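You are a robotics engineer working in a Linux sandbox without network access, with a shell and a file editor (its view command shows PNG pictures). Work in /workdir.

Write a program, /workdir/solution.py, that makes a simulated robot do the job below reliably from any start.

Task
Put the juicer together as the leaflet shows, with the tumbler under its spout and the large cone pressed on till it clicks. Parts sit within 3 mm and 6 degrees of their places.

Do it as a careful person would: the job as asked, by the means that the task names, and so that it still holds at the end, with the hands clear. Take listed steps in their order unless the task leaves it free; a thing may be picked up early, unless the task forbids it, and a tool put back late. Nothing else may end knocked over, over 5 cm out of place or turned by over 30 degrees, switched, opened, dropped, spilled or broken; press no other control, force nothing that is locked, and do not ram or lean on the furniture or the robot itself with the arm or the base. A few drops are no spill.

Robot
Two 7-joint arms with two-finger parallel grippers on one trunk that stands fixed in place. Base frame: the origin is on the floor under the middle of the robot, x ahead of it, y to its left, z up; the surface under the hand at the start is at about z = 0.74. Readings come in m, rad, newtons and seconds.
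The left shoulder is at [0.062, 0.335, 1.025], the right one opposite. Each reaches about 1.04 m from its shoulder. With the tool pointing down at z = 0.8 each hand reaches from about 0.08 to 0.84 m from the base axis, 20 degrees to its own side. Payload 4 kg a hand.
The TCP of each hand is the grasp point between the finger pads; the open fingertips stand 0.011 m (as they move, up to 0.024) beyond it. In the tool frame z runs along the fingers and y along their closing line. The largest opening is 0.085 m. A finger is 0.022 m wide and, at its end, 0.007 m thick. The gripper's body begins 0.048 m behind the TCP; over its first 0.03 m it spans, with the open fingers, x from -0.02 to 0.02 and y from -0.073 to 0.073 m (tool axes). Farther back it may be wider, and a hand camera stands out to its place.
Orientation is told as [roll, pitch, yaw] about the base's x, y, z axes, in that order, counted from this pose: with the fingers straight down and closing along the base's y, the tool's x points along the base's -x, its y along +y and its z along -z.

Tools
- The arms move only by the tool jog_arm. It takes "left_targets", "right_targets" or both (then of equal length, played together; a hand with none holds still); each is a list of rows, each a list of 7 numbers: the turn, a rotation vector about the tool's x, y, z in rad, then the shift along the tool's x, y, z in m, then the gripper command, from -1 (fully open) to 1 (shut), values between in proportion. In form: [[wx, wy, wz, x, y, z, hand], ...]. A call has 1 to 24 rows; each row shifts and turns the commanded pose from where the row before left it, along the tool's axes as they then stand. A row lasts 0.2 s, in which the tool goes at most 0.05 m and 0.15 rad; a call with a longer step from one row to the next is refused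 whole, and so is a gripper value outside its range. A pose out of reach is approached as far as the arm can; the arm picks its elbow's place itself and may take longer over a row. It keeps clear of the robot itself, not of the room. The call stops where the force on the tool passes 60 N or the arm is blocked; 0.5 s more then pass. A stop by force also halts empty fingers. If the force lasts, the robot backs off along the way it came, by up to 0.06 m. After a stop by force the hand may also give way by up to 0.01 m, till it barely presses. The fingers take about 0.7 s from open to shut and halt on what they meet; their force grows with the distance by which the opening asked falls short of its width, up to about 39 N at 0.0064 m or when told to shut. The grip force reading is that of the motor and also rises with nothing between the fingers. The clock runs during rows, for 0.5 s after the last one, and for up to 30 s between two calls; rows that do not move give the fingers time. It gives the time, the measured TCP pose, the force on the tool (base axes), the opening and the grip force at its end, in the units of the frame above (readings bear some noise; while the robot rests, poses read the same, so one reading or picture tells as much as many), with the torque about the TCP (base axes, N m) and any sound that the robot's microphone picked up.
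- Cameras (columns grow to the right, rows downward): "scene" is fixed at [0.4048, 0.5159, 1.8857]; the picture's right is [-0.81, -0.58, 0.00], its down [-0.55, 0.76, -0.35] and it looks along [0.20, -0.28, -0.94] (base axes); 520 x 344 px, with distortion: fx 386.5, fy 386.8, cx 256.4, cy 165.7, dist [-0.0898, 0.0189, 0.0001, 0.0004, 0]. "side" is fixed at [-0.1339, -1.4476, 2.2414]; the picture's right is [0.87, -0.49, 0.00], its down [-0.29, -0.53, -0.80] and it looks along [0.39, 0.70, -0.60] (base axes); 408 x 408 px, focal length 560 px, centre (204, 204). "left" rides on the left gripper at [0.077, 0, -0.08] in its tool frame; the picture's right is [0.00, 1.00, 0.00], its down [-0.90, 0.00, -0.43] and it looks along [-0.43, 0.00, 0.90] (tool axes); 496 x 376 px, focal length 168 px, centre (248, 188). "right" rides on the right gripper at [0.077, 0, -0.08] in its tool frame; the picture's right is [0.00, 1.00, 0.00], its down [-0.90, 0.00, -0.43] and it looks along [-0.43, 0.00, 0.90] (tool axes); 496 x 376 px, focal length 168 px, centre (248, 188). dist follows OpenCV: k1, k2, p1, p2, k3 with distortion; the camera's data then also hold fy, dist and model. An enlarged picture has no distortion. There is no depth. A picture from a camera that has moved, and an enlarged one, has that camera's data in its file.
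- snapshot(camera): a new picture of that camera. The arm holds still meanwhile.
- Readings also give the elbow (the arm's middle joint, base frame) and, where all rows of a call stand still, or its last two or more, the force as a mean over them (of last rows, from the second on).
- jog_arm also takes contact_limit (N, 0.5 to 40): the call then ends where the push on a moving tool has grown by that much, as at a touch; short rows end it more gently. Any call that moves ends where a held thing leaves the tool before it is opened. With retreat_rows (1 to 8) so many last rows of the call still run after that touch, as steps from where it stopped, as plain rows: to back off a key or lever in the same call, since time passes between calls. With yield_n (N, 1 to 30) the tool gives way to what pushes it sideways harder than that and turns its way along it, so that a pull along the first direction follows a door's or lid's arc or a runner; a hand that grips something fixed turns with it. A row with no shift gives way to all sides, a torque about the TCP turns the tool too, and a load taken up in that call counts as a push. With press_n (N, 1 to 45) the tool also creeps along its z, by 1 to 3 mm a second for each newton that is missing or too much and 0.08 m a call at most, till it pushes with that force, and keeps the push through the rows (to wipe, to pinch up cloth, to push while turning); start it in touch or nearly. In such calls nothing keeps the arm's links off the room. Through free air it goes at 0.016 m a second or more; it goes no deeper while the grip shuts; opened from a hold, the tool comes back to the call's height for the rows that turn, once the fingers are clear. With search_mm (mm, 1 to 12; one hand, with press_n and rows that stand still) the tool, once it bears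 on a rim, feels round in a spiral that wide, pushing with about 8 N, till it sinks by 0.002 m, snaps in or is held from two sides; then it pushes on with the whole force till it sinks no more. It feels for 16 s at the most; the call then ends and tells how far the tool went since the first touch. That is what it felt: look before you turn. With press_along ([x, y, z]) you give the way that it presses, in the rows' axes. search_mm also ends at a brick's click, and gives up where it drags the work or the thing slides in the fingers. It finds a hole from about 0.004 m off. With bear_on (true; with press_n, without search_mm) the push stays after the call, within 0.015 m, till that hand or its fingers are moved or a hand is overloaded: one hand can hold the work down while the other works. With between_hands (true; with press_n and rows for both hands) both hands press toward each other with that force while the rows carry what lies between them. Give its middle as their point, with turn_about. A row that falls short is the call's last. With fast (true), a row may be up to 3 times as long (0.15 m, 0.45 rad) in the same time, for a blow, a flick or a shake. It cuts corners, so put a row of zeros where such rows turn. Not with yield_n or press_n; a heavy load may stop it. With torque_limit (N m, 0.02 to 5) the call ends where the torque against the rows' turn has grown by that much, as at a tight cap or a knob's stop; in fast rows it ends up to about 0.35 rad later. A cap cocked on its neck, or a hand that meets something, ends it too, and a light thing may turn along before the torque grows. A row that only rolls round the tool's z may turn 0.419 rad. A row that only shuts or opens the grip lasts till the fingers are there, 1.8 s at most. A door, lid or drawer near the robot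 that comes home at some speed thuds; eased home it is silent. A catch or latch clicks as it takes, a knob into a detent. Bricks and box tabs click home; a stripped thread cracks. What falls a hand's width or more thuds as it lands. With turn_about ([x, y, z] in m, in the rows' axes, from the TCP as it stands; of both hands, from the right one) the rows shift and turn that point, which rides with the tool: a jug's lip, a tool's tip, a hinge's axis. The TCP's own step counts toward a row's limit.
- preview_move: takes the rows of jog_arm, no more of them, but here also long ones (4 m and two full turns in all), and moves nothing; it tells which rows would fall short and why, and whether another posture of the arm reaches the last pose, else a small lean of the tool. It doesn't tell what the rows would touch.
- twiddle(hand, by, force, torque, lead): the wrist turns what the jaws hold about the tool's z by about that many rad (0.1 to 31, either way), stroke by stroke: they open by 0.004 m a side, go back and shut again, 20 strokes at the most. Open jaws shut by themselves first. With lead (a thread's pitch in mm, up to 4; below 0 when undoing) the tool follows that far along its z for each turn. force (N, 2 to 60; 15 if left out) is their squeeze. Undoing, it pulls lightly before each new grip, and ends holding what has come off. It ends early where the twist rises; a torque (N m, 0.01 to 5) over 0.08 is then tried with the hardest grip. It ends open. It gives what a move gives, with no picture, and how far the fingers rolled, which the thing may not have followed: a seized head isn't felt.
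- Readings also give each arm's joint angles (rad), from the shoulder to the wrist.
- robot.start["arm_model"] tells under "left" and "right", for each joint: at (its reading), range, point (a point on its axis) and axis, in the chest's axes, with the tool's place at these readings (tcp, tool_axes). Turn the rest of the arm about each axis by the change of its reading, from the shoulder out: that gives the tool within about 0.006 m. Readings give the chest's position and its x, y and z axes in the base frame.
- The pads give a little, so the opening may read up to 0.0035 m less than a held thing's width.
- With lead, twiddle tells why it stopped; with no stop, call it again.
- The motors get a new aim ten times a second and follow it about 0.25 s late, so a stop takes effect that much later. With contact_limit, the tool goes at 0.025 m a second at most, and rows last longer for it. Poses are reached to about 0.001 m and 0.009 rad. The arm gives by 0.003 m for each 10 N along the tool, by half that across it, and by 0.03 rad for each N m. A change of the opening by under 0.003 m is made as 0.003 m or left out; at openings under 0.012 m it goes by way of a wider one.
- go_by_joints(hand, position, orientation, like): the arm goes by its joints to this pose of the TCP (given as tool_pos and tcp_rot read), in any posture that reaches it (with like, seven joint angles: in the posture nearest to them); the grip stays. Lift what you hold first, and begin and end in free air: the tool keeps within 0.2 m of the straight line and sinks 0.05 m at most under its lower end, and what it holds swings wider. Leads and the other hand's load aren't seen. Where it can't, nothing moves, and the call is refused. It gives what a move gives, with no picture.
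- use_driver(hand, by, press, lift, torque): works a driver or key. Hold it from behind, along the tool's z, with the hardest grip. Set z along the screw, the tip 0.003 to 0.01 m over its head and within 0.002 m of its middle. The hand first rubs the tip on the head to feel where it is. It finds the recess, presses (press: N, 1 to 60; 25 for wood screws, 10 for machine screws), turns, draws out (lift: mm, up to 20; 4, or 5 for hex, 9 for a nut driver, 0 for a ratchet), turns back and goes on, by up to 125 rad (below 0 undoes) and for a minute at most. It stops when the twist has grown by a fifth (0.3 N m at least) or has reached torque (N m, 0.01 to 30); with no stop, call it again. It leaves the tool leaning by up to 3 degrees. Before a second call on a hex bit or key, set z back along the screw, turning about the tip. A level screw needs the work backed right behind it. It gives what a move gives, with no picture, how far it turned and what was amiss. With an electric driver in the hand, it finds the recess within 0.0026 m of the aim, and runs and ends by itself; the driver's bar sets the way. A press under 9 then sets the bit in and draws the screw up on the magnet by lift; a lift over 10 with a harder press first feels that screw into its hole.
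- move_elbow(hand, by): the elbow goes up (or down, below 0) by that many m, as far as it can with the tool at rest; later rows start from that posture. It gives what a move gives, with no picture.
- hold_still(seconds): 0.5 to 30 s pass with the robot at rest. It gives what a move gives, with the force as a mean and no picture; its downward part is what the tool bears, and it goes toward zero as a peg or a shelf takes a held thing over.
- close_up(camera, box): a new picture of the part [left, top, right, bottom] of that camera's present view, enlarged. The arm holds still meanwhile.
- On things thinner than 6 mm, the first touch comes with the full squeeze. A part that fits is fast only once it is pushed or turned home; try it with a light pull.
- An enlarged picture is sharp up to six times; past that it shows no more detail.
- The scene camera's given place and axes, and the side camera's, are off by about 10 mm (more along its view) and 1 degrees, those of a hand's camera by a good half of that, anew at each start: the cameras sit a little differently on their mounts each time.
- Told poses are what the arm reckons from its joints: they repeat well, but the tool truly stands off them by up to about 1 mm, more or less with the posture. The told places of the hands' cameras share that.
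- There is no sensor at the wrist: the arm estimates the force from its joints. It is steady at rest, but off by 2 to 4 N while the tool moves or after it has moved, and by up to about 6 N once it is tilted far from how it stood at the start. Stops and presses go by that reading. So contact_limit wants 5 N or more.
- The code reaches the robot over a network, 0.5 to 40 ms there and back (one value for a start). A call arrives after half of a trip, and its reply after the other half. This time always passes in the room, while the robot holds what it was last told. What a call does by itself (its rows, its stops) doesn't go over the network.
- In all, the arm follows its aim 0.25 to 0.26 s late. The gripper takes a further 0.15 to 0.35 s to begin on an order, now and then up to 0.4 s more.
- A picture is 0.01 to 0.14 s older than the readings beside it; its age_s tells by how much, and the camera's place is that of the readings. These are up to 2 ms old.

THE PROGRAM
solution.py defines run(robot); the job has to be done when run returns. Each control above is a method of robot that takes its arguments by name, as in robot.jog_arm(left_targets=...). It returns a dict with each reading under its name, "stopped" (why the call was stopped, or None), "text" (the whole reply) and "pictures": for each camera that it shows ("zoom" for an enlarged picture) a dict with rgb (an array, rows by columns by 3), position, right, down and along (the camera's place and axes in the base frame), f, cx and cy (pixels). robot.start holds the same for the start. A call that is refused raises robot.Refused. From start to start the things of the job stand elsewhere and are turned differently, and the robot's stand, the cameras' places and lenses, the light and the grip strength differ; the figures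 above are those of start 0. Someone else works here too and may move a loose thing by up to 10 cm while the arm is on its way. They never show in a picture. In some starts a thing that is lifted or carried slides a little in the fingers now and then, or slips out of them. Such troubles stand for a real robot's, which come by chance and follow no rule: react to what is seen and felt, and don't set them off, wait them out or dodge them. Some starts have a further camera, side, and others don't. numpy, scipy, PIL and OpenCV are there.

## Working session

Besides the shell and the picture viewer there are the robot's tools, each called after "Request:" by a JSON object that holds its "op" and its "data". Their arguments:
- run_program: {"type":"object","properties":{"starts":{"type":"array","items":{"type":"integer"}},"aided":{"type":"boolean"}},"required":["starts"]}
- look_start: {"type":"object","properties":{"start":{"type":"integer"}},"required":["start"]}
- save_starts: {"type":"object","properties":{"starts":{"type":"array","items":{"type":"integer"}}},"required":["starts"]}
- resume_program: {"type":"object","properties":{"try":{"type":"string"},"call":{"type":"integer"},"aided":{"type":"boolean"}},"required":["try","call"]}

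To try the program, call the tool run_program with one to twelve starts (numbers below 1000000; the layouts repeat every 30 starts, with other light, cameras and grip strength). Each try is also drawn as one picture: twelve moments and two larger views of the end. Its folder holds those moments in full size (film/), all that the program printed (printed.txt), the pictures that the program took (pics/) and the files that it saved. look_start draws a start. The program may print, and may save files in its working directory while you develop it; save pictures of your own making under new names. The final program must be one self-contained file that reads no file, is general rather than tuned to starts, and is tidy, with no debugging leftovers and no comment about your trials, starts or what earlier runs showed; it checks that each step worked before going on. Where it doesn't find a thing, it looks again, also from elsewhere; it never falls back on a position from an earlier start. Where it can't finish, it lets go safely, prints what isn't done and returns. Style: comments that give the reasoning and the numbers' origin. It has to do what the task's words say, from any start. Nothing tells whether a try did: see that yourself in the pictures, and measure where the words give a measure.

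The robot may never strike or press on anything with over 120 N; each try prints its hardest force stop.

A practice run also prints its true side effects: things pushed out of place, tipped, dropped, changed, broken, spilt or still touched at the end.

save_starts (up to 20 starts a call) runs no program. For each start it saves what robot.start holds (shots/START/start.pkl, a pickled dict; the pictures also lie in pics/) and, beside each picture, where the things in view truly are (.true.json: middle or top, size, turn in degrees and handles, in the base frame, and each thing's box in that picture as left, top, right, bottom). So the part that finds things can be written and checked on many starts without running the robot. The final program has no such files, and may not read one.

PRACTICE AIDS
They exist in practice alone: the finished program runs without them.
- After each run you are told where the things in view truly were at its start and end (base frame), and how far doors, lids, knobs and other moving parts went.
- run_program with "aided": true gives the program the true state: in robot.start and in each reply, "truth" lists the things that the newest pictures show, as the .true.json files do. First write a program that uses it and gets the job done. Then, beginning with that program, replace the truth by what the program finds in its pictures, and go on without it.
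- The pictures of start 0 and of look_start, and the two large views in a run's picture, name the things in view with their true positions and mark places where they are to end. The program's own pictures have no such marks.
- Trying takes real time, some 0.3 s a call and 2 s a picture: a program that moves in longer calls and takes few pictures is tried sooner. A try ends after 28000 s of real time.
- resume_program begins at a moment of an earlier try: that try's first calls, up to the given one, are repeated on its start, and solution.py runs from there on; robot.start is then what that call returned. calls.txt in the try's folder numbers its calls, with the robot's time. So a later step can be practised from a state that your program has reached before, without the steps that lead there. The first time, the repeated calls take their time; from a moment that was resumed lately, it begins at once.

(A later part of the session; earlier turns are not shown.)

```bash
cd /workdir; cat src/s3_arm.py src/s4_plan.py
```

```text
# ---------------------------------------------------------------- the arms

MAX_OPENING = 0.085
UPPER_ARM, FOREARM, HAND = 0.4208, 0.3144, 0.3095   # from robot.start["arm_model"], to the TCP
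REACH = 0.705               # shoulder to wrist, with the elbow still bent by a third of a radian each side
SIDE = {"left": 1, "right": -1}


def fingertip(opening):
    """How far the tips stand beyond the TCP. The fingers swing on links 0.0572 m long."""
    return 0.011 + np.sqrt(0.0572 ** 2 - (opening / 2 - 0.0052) ** 2) - 0.0433


def hand_outline(opening):
    """Points on the fingers, body, camera and wrist in the tool frame, from the data sheet and pictures."""
    half, tip = opening / 2, fingertip(opening)
    sections = [(tip, 0.011, half + 0.007), (tip - 0.036, 0.011, half + 0.015), (tip - 0.046, 0.016, half + 0.030),
                (-0.048, 0.020, half + 0.031), (-0.074, 0.020, max(half + 0.031, 0.06)),
                (-0.080, 0.038, 0.060), (-0.150, 0.047, 0.047), (-0.360, 0.050, 0.050)]
    points = []
    for a, b in zip(sections, sections[1:]):
        for z, x, y in np.linspace(a, b, int((a[0] - b[0]) / (0.007 if a[0] > -0.07 else 0.025)) + 1, endpoint=False):
            points += [(i * x, j * y, z) for i in (-1, 0, 1) for j in (-1, 1)]
            points += [(i * x, j * (half if z > -0.048 else y / 3), z) for i in (-1, 1) for j in (-1, 1)]
    points += [(x, y, z) for x in (0.06, 0.095) for y in (-0.03, 0, 0.03) for z in (-0.068, -0.11)]
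    points += [(0.085, y, z) for y in (-0.05, 0, 0.05) for z in (-0.15, -0.2)]
    return np.array(points)


def shoulder(side):
    return np.array([0.06, 0.335 * SIDE[side], 1.025])


def posture(side, poses):
    """For tool poses: shoulder-wrist distance, wrist bend and last joint's roll with the elbow up, wrist's x."""
    wrist = poses[..., :3, 3] - HAND * poses[..., :3, 2]
    line = wrist - shoulder(side)
    span = np.linalg.norm(line, axis=-1, keepdims=True)
    along = line / span
    over = UP - along * along[..., 2:]
    over /= np.linalg.norm(over, axis=-1, keepdims=True)
    length = np.clip(span, 0.2, 0.72)
    cosine = (UPPER_ARM ** 2 + length ** 2 - FOREARM ** 2) / (2 * UPPER_ARM * length)
    forearm = (along * length - UPPER_ARM * (cosine * along + np.sqrt(1 - cosine ** 2) * over)) / FOREARM
    x, y, z = np.moveaxis(np.einsum("...i,...ij->...j", forearm, poses[..., :3, :3]), -1, 0)
    return span[..., 0], np.arccos(np.clip(z, -1, 1)), np.arctan2(y, x), wrist[..., 0]


def strain(side, poses):
    """Zero where the arm is at ease, growing toward its limits, infinite beyond them.

    The wrist bends by 2.04 rad and rolls by 3.05 rad at most; the arm places its elbow itself, hence the margins.
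    """
    span, bend, roll, wrist_x = posture(side, poses)
    excess = np.maximum(0, [(span - 0.65) / (REACH - 0.65), (0.38 - span) / 0.08, (bend - 1.7) / 0.25,
                            (0.6 - bend) / 0.3, (np.abs(roll) - 2.2) / 0.5, (0.3 - wrist_x) / 0.1])
    return np.where(excess.max(0) > 1, np.inf, (excess ** 2).sum(0))


def within_reach(side, pose):
    """The pose, drawn level toward the shoulder as far as its height demands."""
    line = pose[:3, 3] - HAND * pose[:3, 2] - shoulder(side)
    level = np.hypot(*line[:2])
    excess = level - np.sqrt(max(REACH ** 2 - line[2] ** 2, 0.04))
    return pose if excess <= 0 else shifted(pose, [*(-excess * line[:2] / level), 0])


class Arm:
    def __init__(self, robot, side):
        self.robot, self.side = robot, side
        self.opening = MAX_OPENING      # as ordered
        self.load = None                # the part in the fingers
        self.hold = None                # its pose in the tool frame
        self.read(robot.start)
        self.aim = self.pose            # rows count from the commanded pose

    def read(self, reply):
        roll, pitch, yaw = reply[self.side + "_tcp_rot"]
        self.pose = frame(reply[self.side + "_tool_pos"], rot(UP * yaw) @ rot([0, pitch, 0]) @ rot([roll, 0, 0]) @ DOWNWARD)
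        self.gap = reply[self.side + "_finger_gap"]
        self.force = np.array(reply[self.side + "_wrist_force"])
        self.joints = reply[self.side + "_joint angles"]
        self.reply = reply

    def follow(self, poses, **options):
        """One row to each pose. Returns why the motion was stopped, or None."""
        for first in range(0, len(poses), 24):
            rows = []
            for pose in poses[first:first + 24]:
                step = inv(self.aim) @ pose
                rows.append([*rotvec(step[:3, :3]).tolist(), *step[:3, 3].tolist(), float(1 - 2 * self.opening / MAX_OPENING)])
                self.aim = pose
            self.read(self.robot.jog_arm(**{self.side + "_targets": rows}, **options))
            if self.reply["stopped"] or "press_n" in options or apart(self.aim, self.pose) > 0.004:
                self.aim = self.pose
            if self.reply["stopped"]:
                return self.reply["stopped"]
        return None

    def line(self, goal, step=0.02, **options):
        angle = np.linalg.norm(rotvec(self.aim[:3, :3].T @ goal[:3, :3]))
        count = int(max(apart(self.aim, goal) / step, angle / 0.1)) + 1
        down = frame(axes=DOWNWARD)
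        return self.follow([pose @ down for pose in blend(self.aim @ down, goal @ down, count)], **options)

    def settle(self, goal):
        """Take out the millimetre or so by which the tool stays off its commanded pose."""
        for _ in range(3):
            if apart(self.pose, goal) < 0.0004 and np.linalg.norm(rotvec(goal[:3, :3].T @ self.pose[:3, :3])) < 0.005:
                break
            self.aim = self.pose
            self.line(goal)
        self.aim = goal

    def grip(self, opening):
        self.opening = opening
        self.follow([self.aim])

    def outline(self):
        points = hand_outline(max(self.opening, self.gap))
        return points if self.load is None else np.concatenate([points, apply(self.hold, self.load.underside())])

    def sweep(self, goal):
        """Poses on the straight way to the goal, turning the way round that the last joint allows."""
        pivot = frame(axes=DOWNWARD) if self.load is None else self.hold    # so that a load stays level
        a, b = self.aim @ pivot, goal @ pivot
        short = wrap(yaw_of(b) - yaw_of(a))
        best = None
        for turn in (short, short - np.copysign(2 * np.pi, short)):
            count = int(max(apart(a, b) / 0.015, abs(turn) / 0.07, (tilt_of(a) + tilt_of(b)) / 0.07)) + 1
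            poses = [self.aim] + [pose @ inv(pivot) for pose in blend(a, b, count, turn)]
            roll = np.unwrap(posture(self.side, np.array(poses))[2])
            actual = -SIDE[self.side] * self.joints[6]
            end = abs(roll[-1] - roll[0] + actual + wrap(roll[0] - actual))
            if best is None or end < best[0]:
                best = end, poses
        return best[1]

    def travel(self, goal, solids, margin=0.02):
        """Go to the goal as low as the things in between allow, so that a load that slips has little to fall."""
        outline, poses = self.outline(), self.sweep(goal)
        places = np.array([pose[:3, 3] for pose in poses])
        distance = np.linalg.norm(places[:, None, :2] - places[None, :, :2], axis=2)
        heights = places[:, 2] if self.load is None else np.full(len(poses), min(places[[0, -1], 2]))
        path = poses
        for _ in range(3):
            needed = np.array([pose[2, 3] + rise_to_clear(apply(pose, outline), solids, margin) for pose in path])
            needed[[0, -1]] = np.maximum(needed[[0, -1]], places[[0, -1], 2])
            heights = np.maximum(heights, (needed[None, :] - 2 * distance).max(1))     # climb two in one at most
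            path = [within_reach(self.side, raised(pose, z - pose[2, 3])) for pose, z in zip(poses, heights)]
        stopped = self.follow(spaced([self.aim] + path + [goal], 0.04 if self.load is None else 0.02))
        if stopped or apart(self.pose, goal) > 0.006:
            raise Trouble(f"the {self.side} arm did not arrive: {stopped or 'out of reach'}")


def spaced(poses, step):
    """The path resampled into rows of at most `step` m and 0.12 rad, starting and ending gently."""
    moves = [inv(a) @ b for a, b in zip(poses, poses[1:])]
    turns = [rotvec(move[:3, :3]) for move in moves]
    marks = np.cumsum([0] + [max(np.linalg.norm(move[:3, 3]) / step, np.linalg.norm(turn) / 0.12, 1e-6)
                             for move, turn in zip(moves, turns)])
    pace = np.ones(int(marks[-1]) + 2)
    pace[[0, -1]] = 0.5
    rows = []
    for mark in np.cumsum(pace) / pace.sum() * marks[-1]:
        i = min(np.searchsorted(marks, mark), len(moves)) - 1
        share = (mark - marks[i]) / (marks[i + 1] - marks[i])
        rows.append(poses[i] @ frame(moves[i][:3, 3] * share, rot(turns[i] * share)))
    return rows


# ---------------------------------------------------------------- choosing hand, grip and lean

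LEANS = np.radians(np.arange(-45, 46, 5))
SLACK = 0.007       # by which the fingers open to let go
HOVER = 0.012       # of a part over what it goes on to, before it is lowered


def grasp_frame(part, yaw, lean, side):
    """The tool in the part's frame. The part's wall meets the tip's edge near its lower corner."""
    axes = tool_axes(yaw, lean)
    along_tip = -np.clip(lean * 0.015, -0.006, 0.006)
    height = part.tips + (0.011 - abs(along_tip)) * abs(np.sin(lean))
    return frame(UP * height - axes @ [along_tip, side * part.offset, fingertip(part.width)], axes)


def backed(pose, distance):
    return pose @ frame((0, 0, -distance))


def standoff(part):
    """How far the hand stands back from its grip to be clear of the part."""
    return part.height - part.tips + 0.035


@dataclass
class Plan:
    cost: float
    side: str
    grasp: np.ndarray       # the tool in the part's frame
    goal: np.ndarray        # the part where it is set down


def room(part, grasp, pose, solids, opening):
    """Least clearance of the hand, at its grip on the part and on its way there along the fingers."""
    own = solids_of([Part("", part.solids[1:], pose=pose)])
    outline = hand_outline(opening)
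    points = np.concatenate([apply(backed(pose @ grasp, back), outline) for back in (0, 0.02, 0.05)])
    wide = points[:len(outline)][outline[:, 2] < -0.04]
    return min(clearance(points, solids), clearance(points, own) + 0.008, wide[:, 2].min() - TABLE - 0.01)


def plan_move(part, start, goals, solids, entry, sides=tuple(SIDE), loose_turn=0.0):
    """The easiest way to take the part from `start` to one of the `goals` in one grip, or None.

    With the fingers upright the arms reach neither the top of the juicer nor the far parts, so the hand may
    lean. `loose_turn` keeps room for a turn at the goal that is only known once the part is in the hand.
    """
    yaws = np.arange(part.faces or 24) * 2 * np.pi / (part.faces or 24)
    choices = [(yaw, lean, side) for yaw in yaws for lean in LEANS for side in ((-1, 1) if part.offset else (0,))]
    grasps = np.array([grasp_frame(part, *choice) for choice in choices])
    leans = np.array([lean for _, lean, _ in choices])
    goals = np.array(goals)
    costs = []
    for side in sides:
        taken, set_down = start @ grasps, goals[:, None] @ grasps
        cost = (leans / 0.5) ** 2 + 0.3 * np.maximum(0, -leans) + strain(side, taken) + strain(side, raised(taken, 0.03))
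        cost = cost + strain(side, set_down)
        for turn in {-loose_turn, loose_turn}:
            cost = cost + strain(side, raised((goals @ spin(turn))[:, None] @ grasps, entry + HOVER)) / (1 + (turn != 0))
        costs.append(cost + 0.1 * np.abs(posture(side, taken)[2] - posture(side, set_down)[2]))
    costs = np.array(costs)
    best, room_at_start = None, {}
    for index in np.argsort(costs, axis=None):
        i, j, k = np.unravel_index(index, costs.shape)
        if costs[i, j, k] >= (best.cost if best else np.inf):
            break
        if k not in room_at_start:
            room_at_start[k] = room(part, grasps[k], start, solids, part.opening)
        if room_at_start[k] < 0.002:
            continue
        rooms = np.array([room_at_start[k], room(part, grasps[k], goals[j], solids, part.width + SLACK)])
        cost = costs[i, j, k] + 2 * (np.maximum(0, 1 - rooms / 0.014) ** 2).sum()
        if rooms.min() > 0.002 and (best is None or cost < best.cost):
            best = Plan(cost, sides[i], grasps[k], goals[j])
    return best


def seats(part, base):
    """All poses in which the part sits on the juicer."""
    count = part.fits or 24
    return [base.pose @ upright(part.seat[0], 0, part.seat[1], 2 * np.pi * i / count) for i in range(count)]


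CAMERA = frame((0.077, 0, -0.08), np.array([[0, -0.9029, -0.4299], [1, 0, 0], [0, -0.4299, 0.9029]]))


def easiest(arm, poses, solids, margin=0.015):
    """Of the given tool poses, the clear one that strains the arm least; None if there is none."""
    poses, outline = np.array(poses), arm.outline()
    costs = strain(arm.side, poses) + 0.05 * np.abs(posture(arm.side, poses)[2]) + 0.002 * np.arange(len(poses))
    for i in np.argsort(costs):
        if np.isfinite(costs[i]) and rise_to_clear(apply(poses[i], outline), solids, margin) <= 0:
            return poses[i]
    return None


def viewpoints(target, direction, distance):
    """Tool poses whose camera looks at the target along the direction, rolled every way about it."""
    direction = np.asarray(direction, float) / np.linalg.norm(direction)
    axes = rot(np.cross(-UP, direction) / max(np.hypot(*direction[:2]), 1e-9) * np.arccos(-direction[2])) @ DOWNWARD
    return [frame(target - distance * direction, axes) @ spin(roll) @ inv(CAMERA) for roll in np.arange(24) * np.pi / 12]
```

```bash
cd /workdir; cat dev/truth.py dev/spy.py dev/y1.py dev/y2.py dev/lg.py dev/pr.sh
```

```text
NAMES={'juicer base':'base','shaft stand':'stand','drip block':'block','amber tumbler':'tumbler','drive shaft':'shaft','juice bowl':'bowl','pulp strainer':'strainer','small cone':'small cone','large cone':'large cone','dust cover':'cover'}
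def true_poses(things):
    out={}
    for t in things:
        n=NAMES.get(t['name'])
        if n is None or 'centre' not in t: continue
        y=np.radians(t['yaw']); off={'base':.036,'bowl':.016}.get(n,0)
        yaw=y-np.pi/2
        out[n]=upright(t['centre'][0]-off*np.cos(yaw),t['centre'][1]-off*np.sin(yaw),t['foot_top_z'][0],yaw)
    return out
import pickle, traceback
LOG=[]; TAG=['']
class Spy:
    def __init__(s,r): s.r=r; s.start=r.start; s.Refused=r.Refused; s.n=0; s.keep('start',{},r.start)
    def keep(s,name,kw,rep):
        e={k:v for k,v in rep.items() if k not in('pictures','arm_model')}
        e['pics']={c:{**{k:v for k,v in p.items() if k!='rgb'},'png':cv2.imencode('.png',p['rgb'])[1]} for c,p in (rep.get('pictures') or {}).items()}
        e.update(call=name,kw=kw,tag=TAG[0],n=s.n); LOG.append(e); s.n+=1
    def __getattr__(s,name):
        f=getattr(s.r,name)
        def g(**kw):
            rep=f(**kw); s.keep(name,kw,rep); return rep
        return g
def dump(): pickle.dump(LOG,open('log.pkl','wb'))
def mm(v): return np.round(np.asarray(v)*1000,1)
def run(robot):
    robot=Spy(robot)
    try: job(robot)
    except Exception: traceback.print_exc()
    dump()
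def job(robot):
    A={s:Arm(robot,s) for s in SIDE}; P=make_parts()
    TR={}
    def truth(rep):
        for t in rep.get('truth') or []: TR[NAMES.get(t['name'])]=t
        return true_poses(rep.get('truth') or [])
    def shot(a,tag,pt=None,k=3):
        TAG[0]=tag
        if pt is None: r=robot.snapshot(camera=a.side)
        else:
            d=apply(inv(a.pose),pt)-[.077,0,-.08]; z=d@[-.43,0,.903]
            u,v=248+168.5*d[1]/z,188+168.5*(d@[-.903,0,-.43])/z; w,h=248/k,188/k
            u=np.clip(u,w,496-w); v=np.clip(v,h,376-h)
            r=robot.close_up(camera=a.side,box=[int(u-w),int(v-h),int(u+w),int(v+h)])
        TAG[0]=''
        return truth(r)
    def tell(n):
        t=TR.get(n); b=P['base'].pose
        if t: 
            q=inv(b)@true_poses([t])[n]
            print('   TRUE',n,mm(q[:3,3]),'yaw',round(np.degrees(yaw_of(q))),'tilt',t['tilt'],t['foot_top_z'])
    for n,p in truth(robot.start).items(): P[n].pose=p
    def park(a):
        g=SIDE[a.side]; a.travel(frame((.36,.52*g,1.08),tool_axes(1.9*g,0)),solids_of(P.values()),.04)
    for a in A.values():
        g=SIDE[a.side]
        if a.joints[1]<0:
            a.read(robot.go_by_joints(hand=a.side,position=[.42,.3*g,1.12],orientation=[0,0,.6*g],like=[0,.3,0,1.4,0,1.4,-2.5*g])); a.aim=a.pose
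        park(a)
    for a in A.values():
        g=SIDE[a.side]
        for x,y,lean in ((.54,.36,.65),(.50,.32,.15),(.50,.08,.15),(.54,.04,.65)):
            a.travel(frame((x,y*g+.07,1.08),tool_axes(np.pi*g,lean)),solids_of(P.values()),.04)
            for n,p in shot(a,'survey').items(): P[n].pose=p
            if lean>.5: TAG[0]='fingers'; robot.close_up(camera=a.side,box=[110,170,386,376])
        park(a)
    for n,p in P.items():
        if p.seat is None: continue
        others=lambda: solids_of([q for q in P.values() if q is not p])
        pl=plan_move(p,p.pose,seats(p,P['base']),others(),p.entry)
        if pl is None: print(n,'no plan'); return
        a=A[pl.side]
        print('==',n,pl.side,'lean',round(np.degrees(np.arcsin(pl.grasp[2,0]))))
        b=P['base']
        a.grip(MAX_OPENING)
        a.travel(within_reach(a.side,raised(backed(pl.goal@pl.grasp,.05),.05)),solids_of(P.values()))
        shot(a,'base before '+n,apply(pl.goal,[0,0,0]),1.5)
        for k in range(4):
            a.travel(backed(p.pose@pl.grasp,standoff(p)),solids_of(P.values()),.01)
            T=shot(a,'pre '+n,apply(p.pose,[0,0,p.height/2]),min(5,.11/p.radius))
            if n in T and apart(T[n],p.pose)>.004: print('MOVED',n,mm(T[n][:3,3]-p.pose[:3,3])); p.pose=T[n]; robot.hold_still(seconds=1)
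            else: break
        a.grip(p.opening)
        G=p.pose@pl.grasp
        a.line(backed(G,.02)); e0=mm(a.pose[:3,3]-a.aim[:3,3]); a.settle(backed(G,.02)); print('  settle',e0,mm(a.pose[:3,3]-a.aim[:3,3])); st=a.line(G,step=.004,contact_limit=10)
        sw=posture(a.side,a.pose)
        print('  at grip',st,mm(a.pose[:3,3]-G[:3,3]),'roll model/real',round(float(sw[2]),2),-SIDE[a.side]*a.joints[6],'elbow',a.reply[a.side+'_elbow'])
        a.grip(0.0); a.load=p; a.hold=inv(a.pose)@p.pose; print('  gap',a.gap)
        a.line(raised(a.aim,.02),step=.007)
        shot(a,'held '+n,apply(a.pose@a.hold,[0,0,p.height/2]),min(4,.06/p.radius+.3))
        G=pl.goal@pl.grasp
        try:
            if n=='small cone':
                g=SIDE[a.side]; v=A['left' if g<0 else 'right']; C=np.array([.5,.04*g,1.0])
                show=easiest(a,[frame(C,rot([-g*.95,0,0]))@spin(k*np.pi/12)@inv(a.hold) for k in range(24)],others())
                vp=easiest(v,viewpoints(C,[0,g,.17],.2),others())
                a.travel(show,others()); v.travel(vp,others())
                shot(v,'under',C,6); tell(n); shot(v,'underwide'); park(v)
            a.travel(raised(G,p.entry+HOVER),others(),.011); a.settle(a.aim)
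        except Trouble as e:
            print('  TROUBLE',e); robot.hold_still(seconds=2); shot(a,'lost'); truth(robot.snapshot(camera='side' if 'side' in robot.start['pictures'] else 'scene')); tell(n); print('  lost at',mm(a.pose[:3,3])); return
        sw=posture(a.side,a.pose)
        print('  at hover',mm(a.pose[:3,3]-a.aim[:3,3]),'roll model/real',round(float(sw[2]),2),-SIDE[a.side]*a.joints[6],'elbow',a.reply[a.side+'_elbow'],a.force)
        shot(a,'hover '+n,apply(a.pose@a.hold,[0,0,0]),min(3,.04/p.radius+.5)); tell(n)
        st=a.line(raised(G,-.012),step=.002,contact_limit=8)
        print('  down',st,mm(a.pose[:3,3]-G[:3,3]),a.force)
        if a.pose[2,3]-G[2,3]>.004:
            shot(a,'stuck '+n); tell(n)
            a.follow([a.aim]*3,press_n=10,search_mm=4,press_along=(-a.pose[2,:3]).tolist())
            print('  search',mm(a.pose[:3,3]-G[:3,3]),a.force,a.reply['stopped'])
        shot(a,'seated '+n); tell(n)
        a.grip(p.width+SLACK); a.load=None; p.pose=pl.goal
        a.line(raised(a.aim,.012),step=.006); a.line(backed(a.aim,standoff(p)),step=.015); a.grip(MAX_OPENING)
        shot(a,'after '+n,apply(p.pose,[0,0,p.height/2]),1.5); tell(n); tell('base')
        if n=='large cone':
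            tipp=apply(p.pose,[0,0,.062])
            def cand(lean): return [frame(tipp-tool_axes(y,lean)@[-np.clip(lean*.015,-.006,.006),0,fingertip(0)],tool_axes(y,lean)) for y in np.arange(24)*np.pi/12]
            best=min((float(strain(s_,raised(c,.02)))+(l/.3)**2,s_,i,l) for s_ in SIDE for l in np.radians([0,5,10,15,20,25,30]) for i,c in enumerate(cand(l)))
            print('  press with',best)
            if best[1]!=a.side: park(a); a=A[best[1]]
            G=cand(best[3])[best[2]]
            a.grip(0.0); a.travel(raised(G,.015),solids_of(P.values()),.005); a.settle(a.aim)
            st=a.line(raised(G,-.006),step=.002,contact_limit=8); f0=a.force
            for k in range(14):
                print('   press',mm(a.pose[:3,3]-G[:3,3]),a.force,a.reply.get('heard'),a.reply['stopped'] and a.reply['stopped'][:60])
                if a.reply.get('heard') or a.force[2]>48: break
                cur=a.pose; a.aim=cur; g2=G.copy(); g2[2,3]=cur[2,3]-.002
                a.line(g2)
            a.aim=a.pose; a.line(raised(a.aim,.03),step=.01); a.grip(MAX_OPENING); shot(a,'pressed'); tell(n); tell('base')
        park(a)
def run(robot):
    robot=Spy(robot)
    try: job(robot)
    except Exception: traceback.print_exc()
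    dump()
def job(robot):
    A={s:Arm(robot,s) for s in SIDE}; none=np.zeros((0,5))
    def park(a):
        g=SIDE[a.side]; a.travel(frame((.48,.50*g,1.08),tool_axes(np.pi+.37*g,0)),none)
        if a.joints[1]<0.1 or abs(a.joints[2])>.9:
            print('normalise',a.side,a.joints)
            a.read(robot.go_by_joints(hand=a.side,position=[.48,.5*g,1.08],orientation=[0,0,float(wrap(np.pi+.37*g))],like=[-.37,.4,0,1.3,0,1.45,0])); a.aim=a.pose
            print('   ->',a.joints)
    for a in A.values(): park(a)
    for a in A.values():
        g=SIDE[a.side]
        for i,y in enumerate((.45,.22,0.0)):
            a.travel(frame((.58,y*g+.05,1.08),tool_axes(-g*np.pi/2,.2)),none)
            TAG[0]='survey'; robot.snapshot(camera=a.side)
            if i!=1: TAG[0]='fingers'; robot.close_up(camera=a.side,box=[110,170,386,376])
        q=a.joints; park(a)
    print(q,[a.joints for a in A.values()])
import pickle,sys,cv2,numpy as np
sys.path[:0]=['.']
from tools_mont import montage
def load(run):
    L=pickle.load(open(f'runs/{run}/log.pkl','rb')); last=L[0]
    for e in L:
        if 'left_tool_pos' in e: last=e
        e['state']=last
    return L
def img(p): return cv2.imdecode(p['png'],1)
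def pic(e):
    p=dict(list(e['pics'].values())[0]); p['rgb']=img(p); return p
if __name__=='__main__':
    run,pat,cols,sc=sys.argv[1:5]
    import re
    E=[e for r in run.split(',') for e in load(r) if e['pics'] and e['call']!='start' and re.search(pat,e['tag'])]
    montage([pic(e)['rgb'] for e in E],'v/a.png',int(cols),float(sc),[f"{e['n']} {e['tag']}" for e in E]); print(len(E))
#!/bin/bash
sed -E 's/stopped in row ([0-9]+) \([a-z]+ hand\): the force on the tool changed by as much as was asked; the commanded pose now lies on the row.s line, as far along as the tool got/TOUCH\1/; s/ t: [0-9.]+ \| left_tool.*chest axes: [^|]*//; s/ t: [0-9.]+ \| left_tool.*//' $1
```

```bash
cd /workdir; cat dev/vis0.py dev/c1.py dev/c2.py tools_mont.py; python dev/lg.py 009_start9,009_start12 'survey' 3 1; ls shots/0 shots/0/pics
```

```text
import numpy as np, cv2, pickle
from scipy.spatial.transform import Rotation as Rot
np.set_printoptions(precision=4,suppress=True,linewidth=170)
def rotv(v): return cv2.Rodrigues(np.asarray(v,float))[0]
def Rz(a): return np.array([[np.cos(a),-np.sin(a),0],[np.sin(a),np.cos(a),0],[0,0,1.]])
class View:
    def __init__(s,pic,fix=np.zeros(6)):
        s.rgb=pic['rgb']; s.f=pic['f']; s.cx=pic['cx']; s.cy=pic['cy']
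        U,_,Vt=np.linalg.svd(np.column_stack([pic['right'],pic['down'],pic['along']]))
        s.C0=U@Vt; s.c0=np.array(pic['position'],float); s.setfix(fix)
        s.img=cv2.GaussianBlur(np.sqrt(s.rgb.astype(np.float32)+4)*16,(0,0),0.8)
    def setfix(s,fix):
        s.c=s.c0+s.C0@fix[:3]; s.C=s.C0@rotv(fix[3:])
    def proj(s,P):
        d=(np.asarray(P)-s.c)@s.C
        return d[...,:2]/d[...,2:]*s.f+[s.cx+OFF,s.cy+OFF]
    def ray(s,uv):
        uv=np.asarray(uv,float); d=np.concatenate([(uv-[s.cx+OFF,s.cy+OFF])/s.f,np.ones(uv.shape[:-1]+(1,))],-1)
        return d@s.C.T
    def onz(s,uv,z):
        d=s.ray(uv); return s.c+d*((z-s.c[2])/d[...,2:])
OFF=-0.5
def seg(a,b,n):
    a=np.array(a,float);b=np.array(b,float);t=(np.arange(n)+.5)/n
    return a+t[:,None]*(b-a),np.tile((b-a)/np.linalg.norm(b-a),(n,1))
def circ(r,z,n=60,a0=0,a1=2*np.pi):
    a=a0+(a1-a0)*(np.arange(n)+.5)/n
    return np.c_[r*np.cos(a),r*np.sin(a),np.full(n,z)],np.c_[-np.sin(a),np.cos(a),0*a]
def cat(l): return np.concatenate([x[0] for x in l]),np.concatenate([x[1] for x in l])
def profiles(v,uv,n,w):
    s=np.arange(-w-1,w+1.01,.5); t=np.c_[-n[:,1],n[:,0]]
    acc=0
    for k in (-2,0,2):
        q=(uv+k*t)[:,None,:]+s[None,:,None]*n[:,None,:]
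        acc=acc+cv2.remap(v.img,q[...,0].astype(np.float32),q[...,1].astype(np.float32),cv2.INTER_CUBIC,borderMode=cv2.BORDER_REPLICATE)
    g=(acc[:,2:]-acc[:,:-2])/3
    return s[1:-1],g
def match(v,P,T,w,pol=None):
    uv=v.proj(P); t=v.proj(P+1e-4*T)-uv; t/=np.linalg.norm(t,axis=1,keepdims=True)+1e-12; n=np.c_[t[:,1],-t[:,0]]
    s,g=profiles(v,uv,n,w)
    m=np.sqrt((g**2).mean(-1))
    if pol is not None:
        m=np.where(pol[:,None]==0,m,np.maximum(0,pol[:,None]*g.mean(-1)))
    pk=np.zeros_like(m,bool); pk[:,1:-1]=(m[:,1:-1]>=m[:,:-2])&(m[:,1:-1]>m[:,2:])
    sc=pk*m/(m+6)*np.exp(-.5*(s/(0.6*w))**2)
    j=np.clip(sc.argmax(1),1,len(s)-2); i=np.arange(len(j))
    a,b,c=m[i,j-1],m[i,j],m[i,j+1]
    d=s[j]+.5*np.clip(.5*(a-c)/np.minimum(a-2*b+c,-1e-6),-1,1)
    H,W=v.rgb.shape[:2]
    wt=(b/(b+4))**2*(b>1.2)*(sc.max(1)>0)*(uv[:,0]>3)&1 if False else (b/(b+4))**2*(b>1.2)*(sc.max(1)>0)*((uv[:,0]>3)&(uv[:,0]<W-4)&(uv[:,1]>3)&(uv[:,1]<H-4))
    return uv+d[:,None]*n,n,wt
def fit(model,x,views,ranges,prior=None,steps=None,verbose=False):
    """model(x,view)->(P,T[,pol]); may call view.setfix"""
    x=np.array(x,float); x0=x.copy()
    for w in ranges:
        M=[]
        for v in views:
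            o=model(x,v); M.append(match(v,o[0],o[1],w,o[2] if len(o)>2 else None))
        def res(x): return np.concatenate([((v.proj(model(x,v)[0])-m[0])*m[1]).sum(1) for v,m in zip(views,M)])
        wt=np.concatenate([m[2] for m in M])
        for it in range(3):
            r=res(x); J=np.stack([(res(x+1e-5*e)-r)/1e-5 for e in np.eye(len(x))],1)
            W=wt/(1+(r/max(.3*w,.7))**2)
            H=J.T@(J*W[:,None]); b=J.T@(W*r)
            if prior is not None: H=H+np.diag(1/prior**2); b=b+(x-x0)/prior**2
            x=x-np.linalg.solve(H+1e-9*np.eye(len(x)),b)
        r=res(x)
        if verbose: print(w,x,'rms',np.sqrt((W*r*r).sum()/W.sum()),'inl',((abs(r)<1.2)&(wt>0)).mean())
    return x,r,wt,np.linalg.inv(H+1e-9*np.eye(len(x)))
def draw(v,P,k=2,col=(0,255,0)):
    im=cv2.resize(v.rgb,None,fx=k,fy=k,interpolation=cv2.INTER_CUBIC)
    for u in v.proj(P):
        if np.all(np.abs(u)<5000): cv2.circle(im,(int(round((u[0]+.5)*k-.5)),int(round((u[1]+.5)*k-.5))),1,col,-1)
    return im
import sys; sys.path[:0]=['dev','.']
from vis0 import *
from tools_mont import montage
from scipy.optimize import least_squares
def block(pitch,gw,gl):
    l=[]
    for k in range(-3,4):
        y=k*pitch
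        l+=[seg([-gl*.9,y-gw,0],[gl*.9,y-gw,0],8),seg([gl*.9,y+gw,0],[-gl*.9,y+gw,0],8),seg([gl,y-gw*.3,0],[gl,y+gw*.3,0],3),seg([-gl,y+gw*.3,0],[-gl,y-gw*.3,0],3)]
    return cat(l)
def norm2(v,P,T):
    uv=v.proj(P); t=v.proj(P+1e-4*T)-uv; t/=np.linalg.norm(t,axis=1,keepdims=True); return uv,np.c_[t[:,1],-t[:,0]]
out={};ims=[]
for s in (3,1,5):
  L=pickle.load(open(f'runs/006_start{s}/log.pkl','rb'))
  for a in ('left','right'):
    E=[e for e in L if e['arm']==a and e['tag']=='block']
    t=[t for t in E[0]['truth'] if t['name']=='drip block'][0]
    V=[View(e['pic']) for e in E]
    pts=[]
    for v in V:
        g=cv2.GaussianBlur(v.img.mean(2),(0,0),1.2); gx=cv2.Sobel(g,5,1,0)/8; gy=cv2.Sobel(g,5,0,1)/8
        best=None
        for scl in (.96,.98,1,1.02,1.04):
          P,T=block(.00667*scl,.0012,.022*scl); R=Rz(np.radians(t['yaw']))
          c=np.array([*t['centre'][:2],.756]); uv,n=norm2(v,P@R.T+c,T@R.T)
          D=np.array([[dx,dy,0] for dx in np.arange(-15,15.1,.5) for dy in np.arange(-15,15.1,.5)])*1e-3
          u=v.proj((P@R.T+c)[None]+D[:,None]).astype(np.float32)
          d=cv2.remap(gx,u,None,1)*n[:,0]+cv2.remap(gy,u,None,1)*n[:,1]
          sc=(-d/(abs(d)+3)).sum(1); k=sc.argmax()
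          if best is None or sc[k]>best[0]: best=(sc[k],*(c+D[k])[:2],np.radians(t['yaw']),scl)
        def m1(x,v):
            P,T=block(x[3],x[4],x[5]); R=Rz(x[2]); return P@R.T+[x[0],x[1],.756],T@R.T,-np.ones(len(P))
        x,r,wt,_=fit(m1,[*best[1:4],.00667*best[4],.0012,.022*best[4]],[v],[4,4,3,2],prior=np.array([1,1,1,.01,.01,.01]))
        cs=np.array([[sx*x[5],sy*3*x[3],0] for sx in(-1,1) for sy in (-1,1)])@Rz(x[2]).T+[x[0],x[1],.756]
        pts.append(v.proj(cs)); 
        if s==3: ims.append(draw(v,m1(x,v)[0],1))
    def rr(x):
        o=[]
        for v,p in zip(V,pts):
            v.setfix(x[:6]); cs=np.array([[sx*.02205,sy*.02,0] for sx in(-1,1) for sy in (-1,1)])@Rz(x[9]).T+x[6:9]
            o.append((v.proj(cs)-p).ravel())
        return np.concatenate(o)
    q=least_squares(rr,[0]*6+[*t['centre'][:2],.756,np.radians(t['yaw'])],loss='cauchy',x_scale=1e-3); x=q.x
    print(s,a,x*1000,t['centre'],np.degrees(x[9]),t['yaw'])
    print('    per view',[round(float(np.sqrt(np.mean(q**2))),2) for q in q.fun.reshape(len(V),-1)])
    out[s,a]=x[:6]
pickle.dump(out,open('dev/fix.pkl','wb'))
montage(ims,'v/a.png',4,0.9)
import sys; sys.path[:0]=['dev','.']
from vis0 import *
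from tools_mont import montage
from scipy.optimize import least_squares
fix=pickle.load(open('dev/fix.pkl','rb'))
G=.04262
def fingers(q,palm=None):
    a,z0,t1,t2,cr=q; g=G; z1=.011
    l=[];pol=[]
    def add(A,B,n,p,sg):
        A=np.array(A,float);B=np.array(B,float)
        A[1]*=sg;B[1]*=sg
        l.append(seg(A,B,n)); pol.extend([p*sg]*n)
    for sg in (1,-1):
        add([-a,g,z0+.002],[-a,g,z1-.006],16,0,sg)
        add([-a+.005,g,z1],[a-.005,g,z1],10,0,sg)
        add([a,g+t1,z0+.002],[a,g+t1,z1-.005],16,-1,sg)
        add([a,g+t2,z0+.002],[a,g+t2,z1-.012],10,1,sg)
        add([a-cr,g+.001,z1-cr],[a-cr,g+t2-.0008,z1-cr],5,0,sg)
        add([a,g+t1+.0008,z0],[a,g+t2-.0008,z0],4,0,sg)
        add([-a,g+.0005,z0],[-a,g+.0025,z0],3,0,sg)
        if palm is not None:
            px,pz,pw,pi,vz,sz=palm
            add([px,pi+.001,pz],[px,pw-.001,pz],8,0,sg)
            add([px,.0015,pz+(vz-pz)*(1-.0015/pi)],[px,pi-.001,pz+(vz-pz)*.001/pi],6,0,sg)
            add([px,pw,pz-.0007],[px,pw,pz-.003],5,0,sg)
    return (*cat(l),np.array(pol))
q0=np.array([.011,-.0268,.0013,.0065,.0013])
keys=list(fix); D=[]
for (s,a),f in fix.items():
    L=pickle.load(open(f'runs/006_start{s}/log.pkl','rb'))
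    for e in L:
        if e['arm']==a and e['tag'] in('fingers','f0','f1'):
            v=View(e['pic'],f); v.e=e; v.key=keys.index((s,a)); D.append(v)
def mk(v,o): return o[0]@v.e['R'].T+v.e['p'],o[1]@v.e['R'].T,o[2]
X=[]
for k in range(6):
    V=[v for v in D if v.key==k]; x=fix[keys[k]].copy()
    if k==5: x[:3]+=[0,.002,-.002]
    def m(x,v): v.setfix(x); return mk(v,fingers(q0))
    x,r,wt,cov=fit(m,x,V[:1],[10,8,6,4,3],prior=np.array([1,1,1,.001,.001,.001]))
    x,r,wt,cov=fit(m,x,V,[4,3,2],prior=np.array([1,1,1,.01,.01,.01])); X.append(x)
    print(keys[k],x*1000,(x-fix[keys[k]])*1000,np.sqrt((wt*r*r).sum()/wt.sum()))
def m(x,v): v.setfix(x[5+6*v.key:11+6*v.key]); return mk(v,fingers(x[:5]))
x,r,wt,cov=fit(m,np.r_[q0,np.ravel(X)],D,[3,3,2,2]); print(x[:5]*1000,np.sqrt((wt*r*r).sum()/wt.sum()))
for k in range(6): print(keys[k],x[5+6*k:11+6*k]*1000,(x[5+6*k:11+6*k]-fix[keys[k]])*1000)
cl=[[(291,595),(678,598),(386,596),(583,597),(487,631)],[(274,448),(602,445),(355,447),(522,446),(438,471)],[(196,474),(547,478),(283,475),(460,477),(369,503)],[(201,657),(645,647),(311,655),(536,650)],[(240,510),(637,507),(338,509),(541,508),(438,540)],[(311,471),(646,470),(395,471),(565,470),(480,497)]]
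F=[v for v in D if v.e['tag']=='fingers']
def rr(p):
    px,pz,pw,pi,vz=p; o=[]
    for v,c in zip(F,cl):
        m(x,v); P=np.array([[px,-pw,pz],[px,pw,pz],[px,-pi,pz],[px,pi,pz],[px,0,vz]])[:len(c)]
        o.append((v.proj(P@v.e['R'].T+v.e['p'])-((np.array(c)+.5)/1.8-.5)).ravel())
    return np.concatenate(o)
q=least_squares(rr,[.018,-.048,.018,.009,-.05],x_scale=1e-3); print(q.x*1000,np.sqrt(np.mean(q.fun**2)))
def m(x,v): v.setfix(x[11+6*v.key:17+6*v.key]); return mk(v,fingers(x[:5],x[5:11]))
x,r,wt,cov=fit(m,np.r_[x[:5],q.x,0,x[5:]],D,[3,3,2,2],prior=np.full(47,1.)); print(x[:11]*1000,np.sqrt((wt*r*r).sum()/wt.sum()))
for k in range(6): print(keys[k],x[11+6*k:17+6*k]*1000,(x[11+6*k:17+6*k]-fix[keys[k]])*1000, np.sqrt(np.diag(cov))[11+6*k:17+6*k]*300)
pickle.dump({keys[k]:x[11+6*k:17+6*k] for k in range(6)},open('dev/fix2.pkl','wb'))
ims=[draw(v,m(x,v)[0],2) for v in F]
ims=[(255*(im/255.)**.6).astype(np.uint8) for im in ims]
montage(ims[2:],'v/a.png',2,0.9)
import sys, numpy as np
from PIL import Image, ImageDraw
def montage(files, out, cols=3, scale=1.0, labels=None):
    ims=[Image.open(f).convert('RGB') if isinstance(f,str) else Image.fromarray(f) for f in files]
    ims=[i.resize((int(i.width*scale),int(i.height*scale)),Image.LANCZOS) if scale!=1 else i for i in ims]
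    w=max(i.width for i in ims); h=max(i.height for i in ims)
    rows=(len(ims)+cols-1)//cols
    M=Image.new('RGB',(w*cols,h*rows))
    d=ImageDraw.Draw(M)
    for k,i in enumerate(ims):
        M.paste(i,((k%cols)*w,(k//cols)*h))
        lab = labels[k] if labels else (files[k].split('/')[-1] if isinstance(files[k],str) else str(k))
        d.text(((k%cols)*w+3,(k//cols)*h+3),str(lab),fill=(255,255,0))
    M.save(out)
if __name__=='__main__':
    montage(sys.argv[4:],sys.argv[1],int(sys.argv[2]),float(sys.argv[3]))
10
shots/0:
pics
start.pkl

shots/0/pics:
000_left.json
000_left.png
000_left.true.json
000_right.json
000_right.png
000_right.true.json
000_scene.json
000_scene.png
000_scene.true.json
000_side.json
000_side.png
000_side.true.json
```

View /workdir/v/a.png

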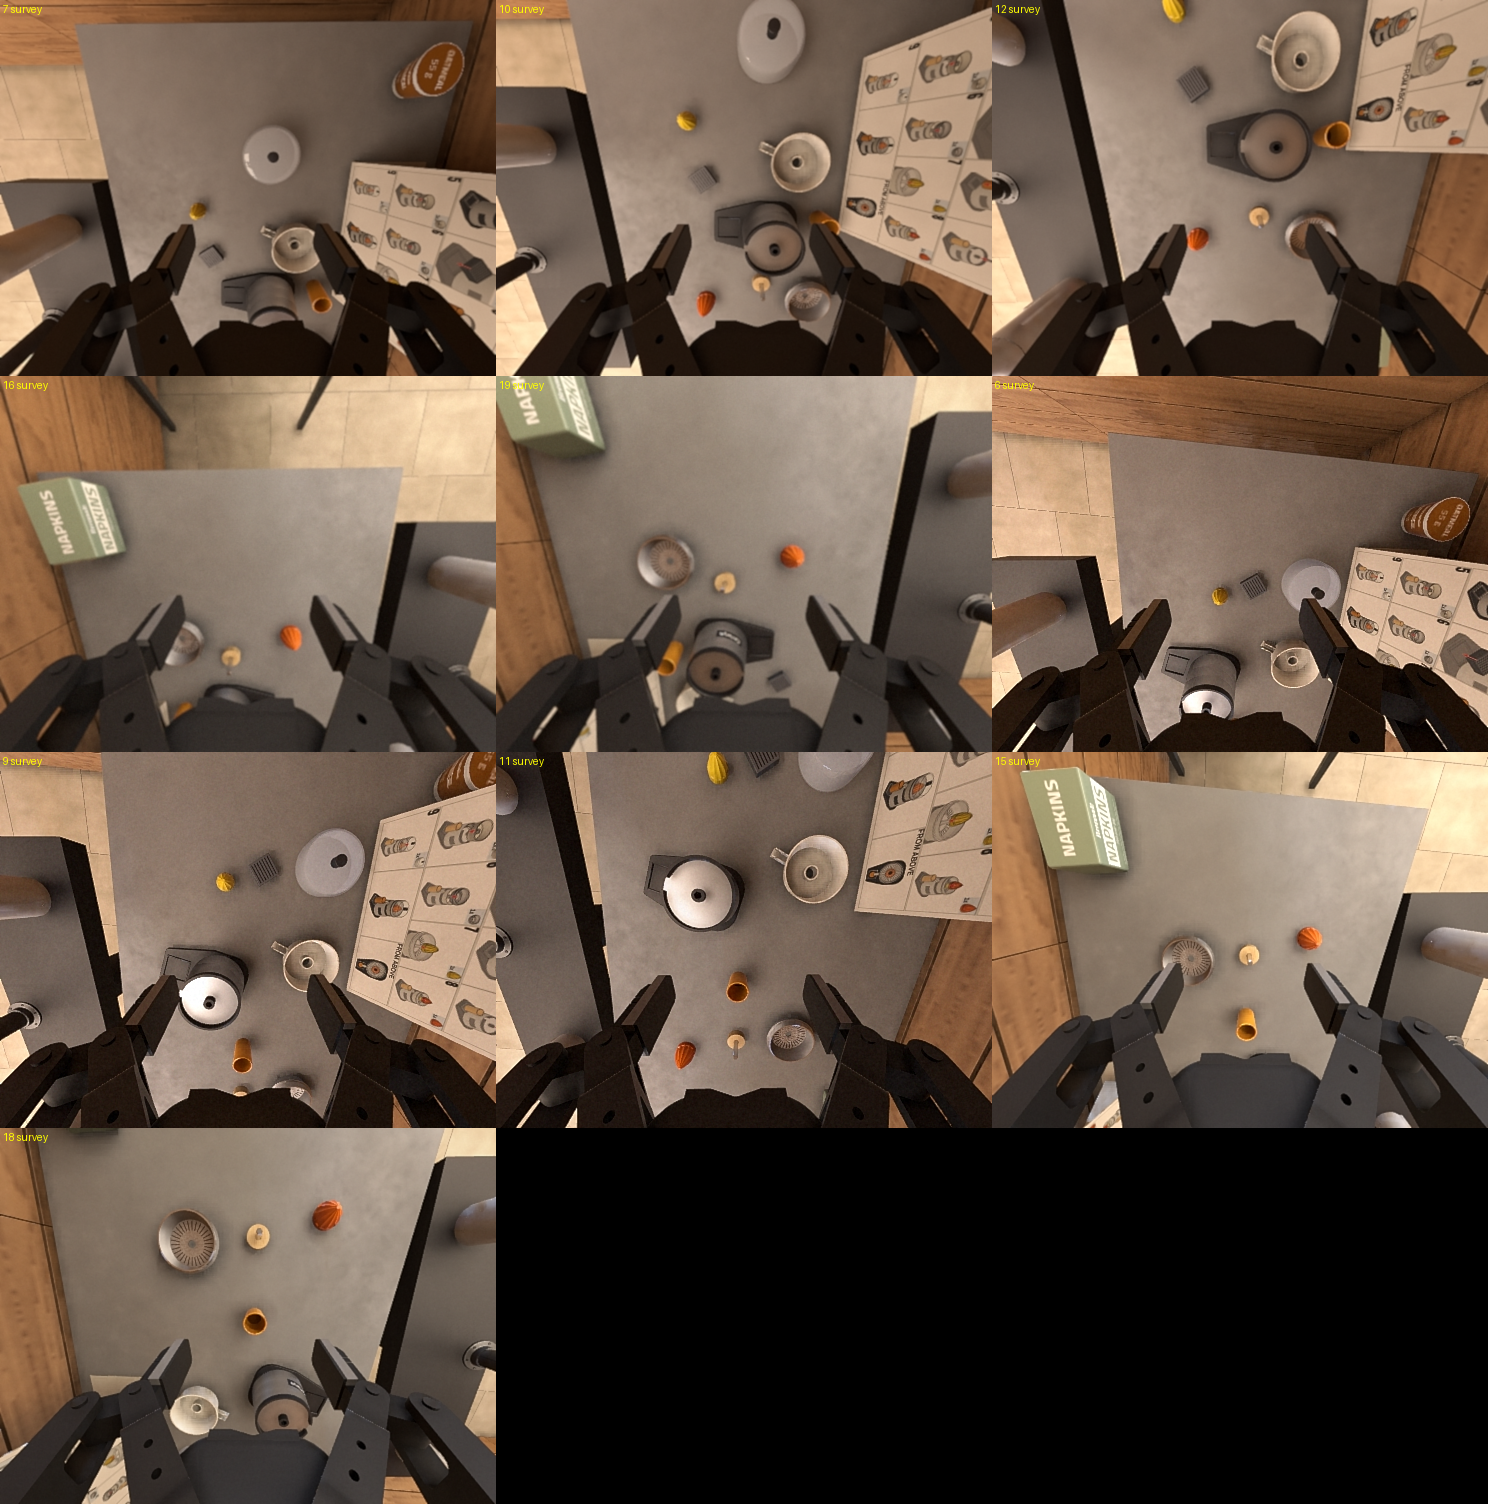

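```bash
cd /workdir; python dev/lg.py 008_start10,008_start8 '^pre' 4 0.9
```

```text
20
```

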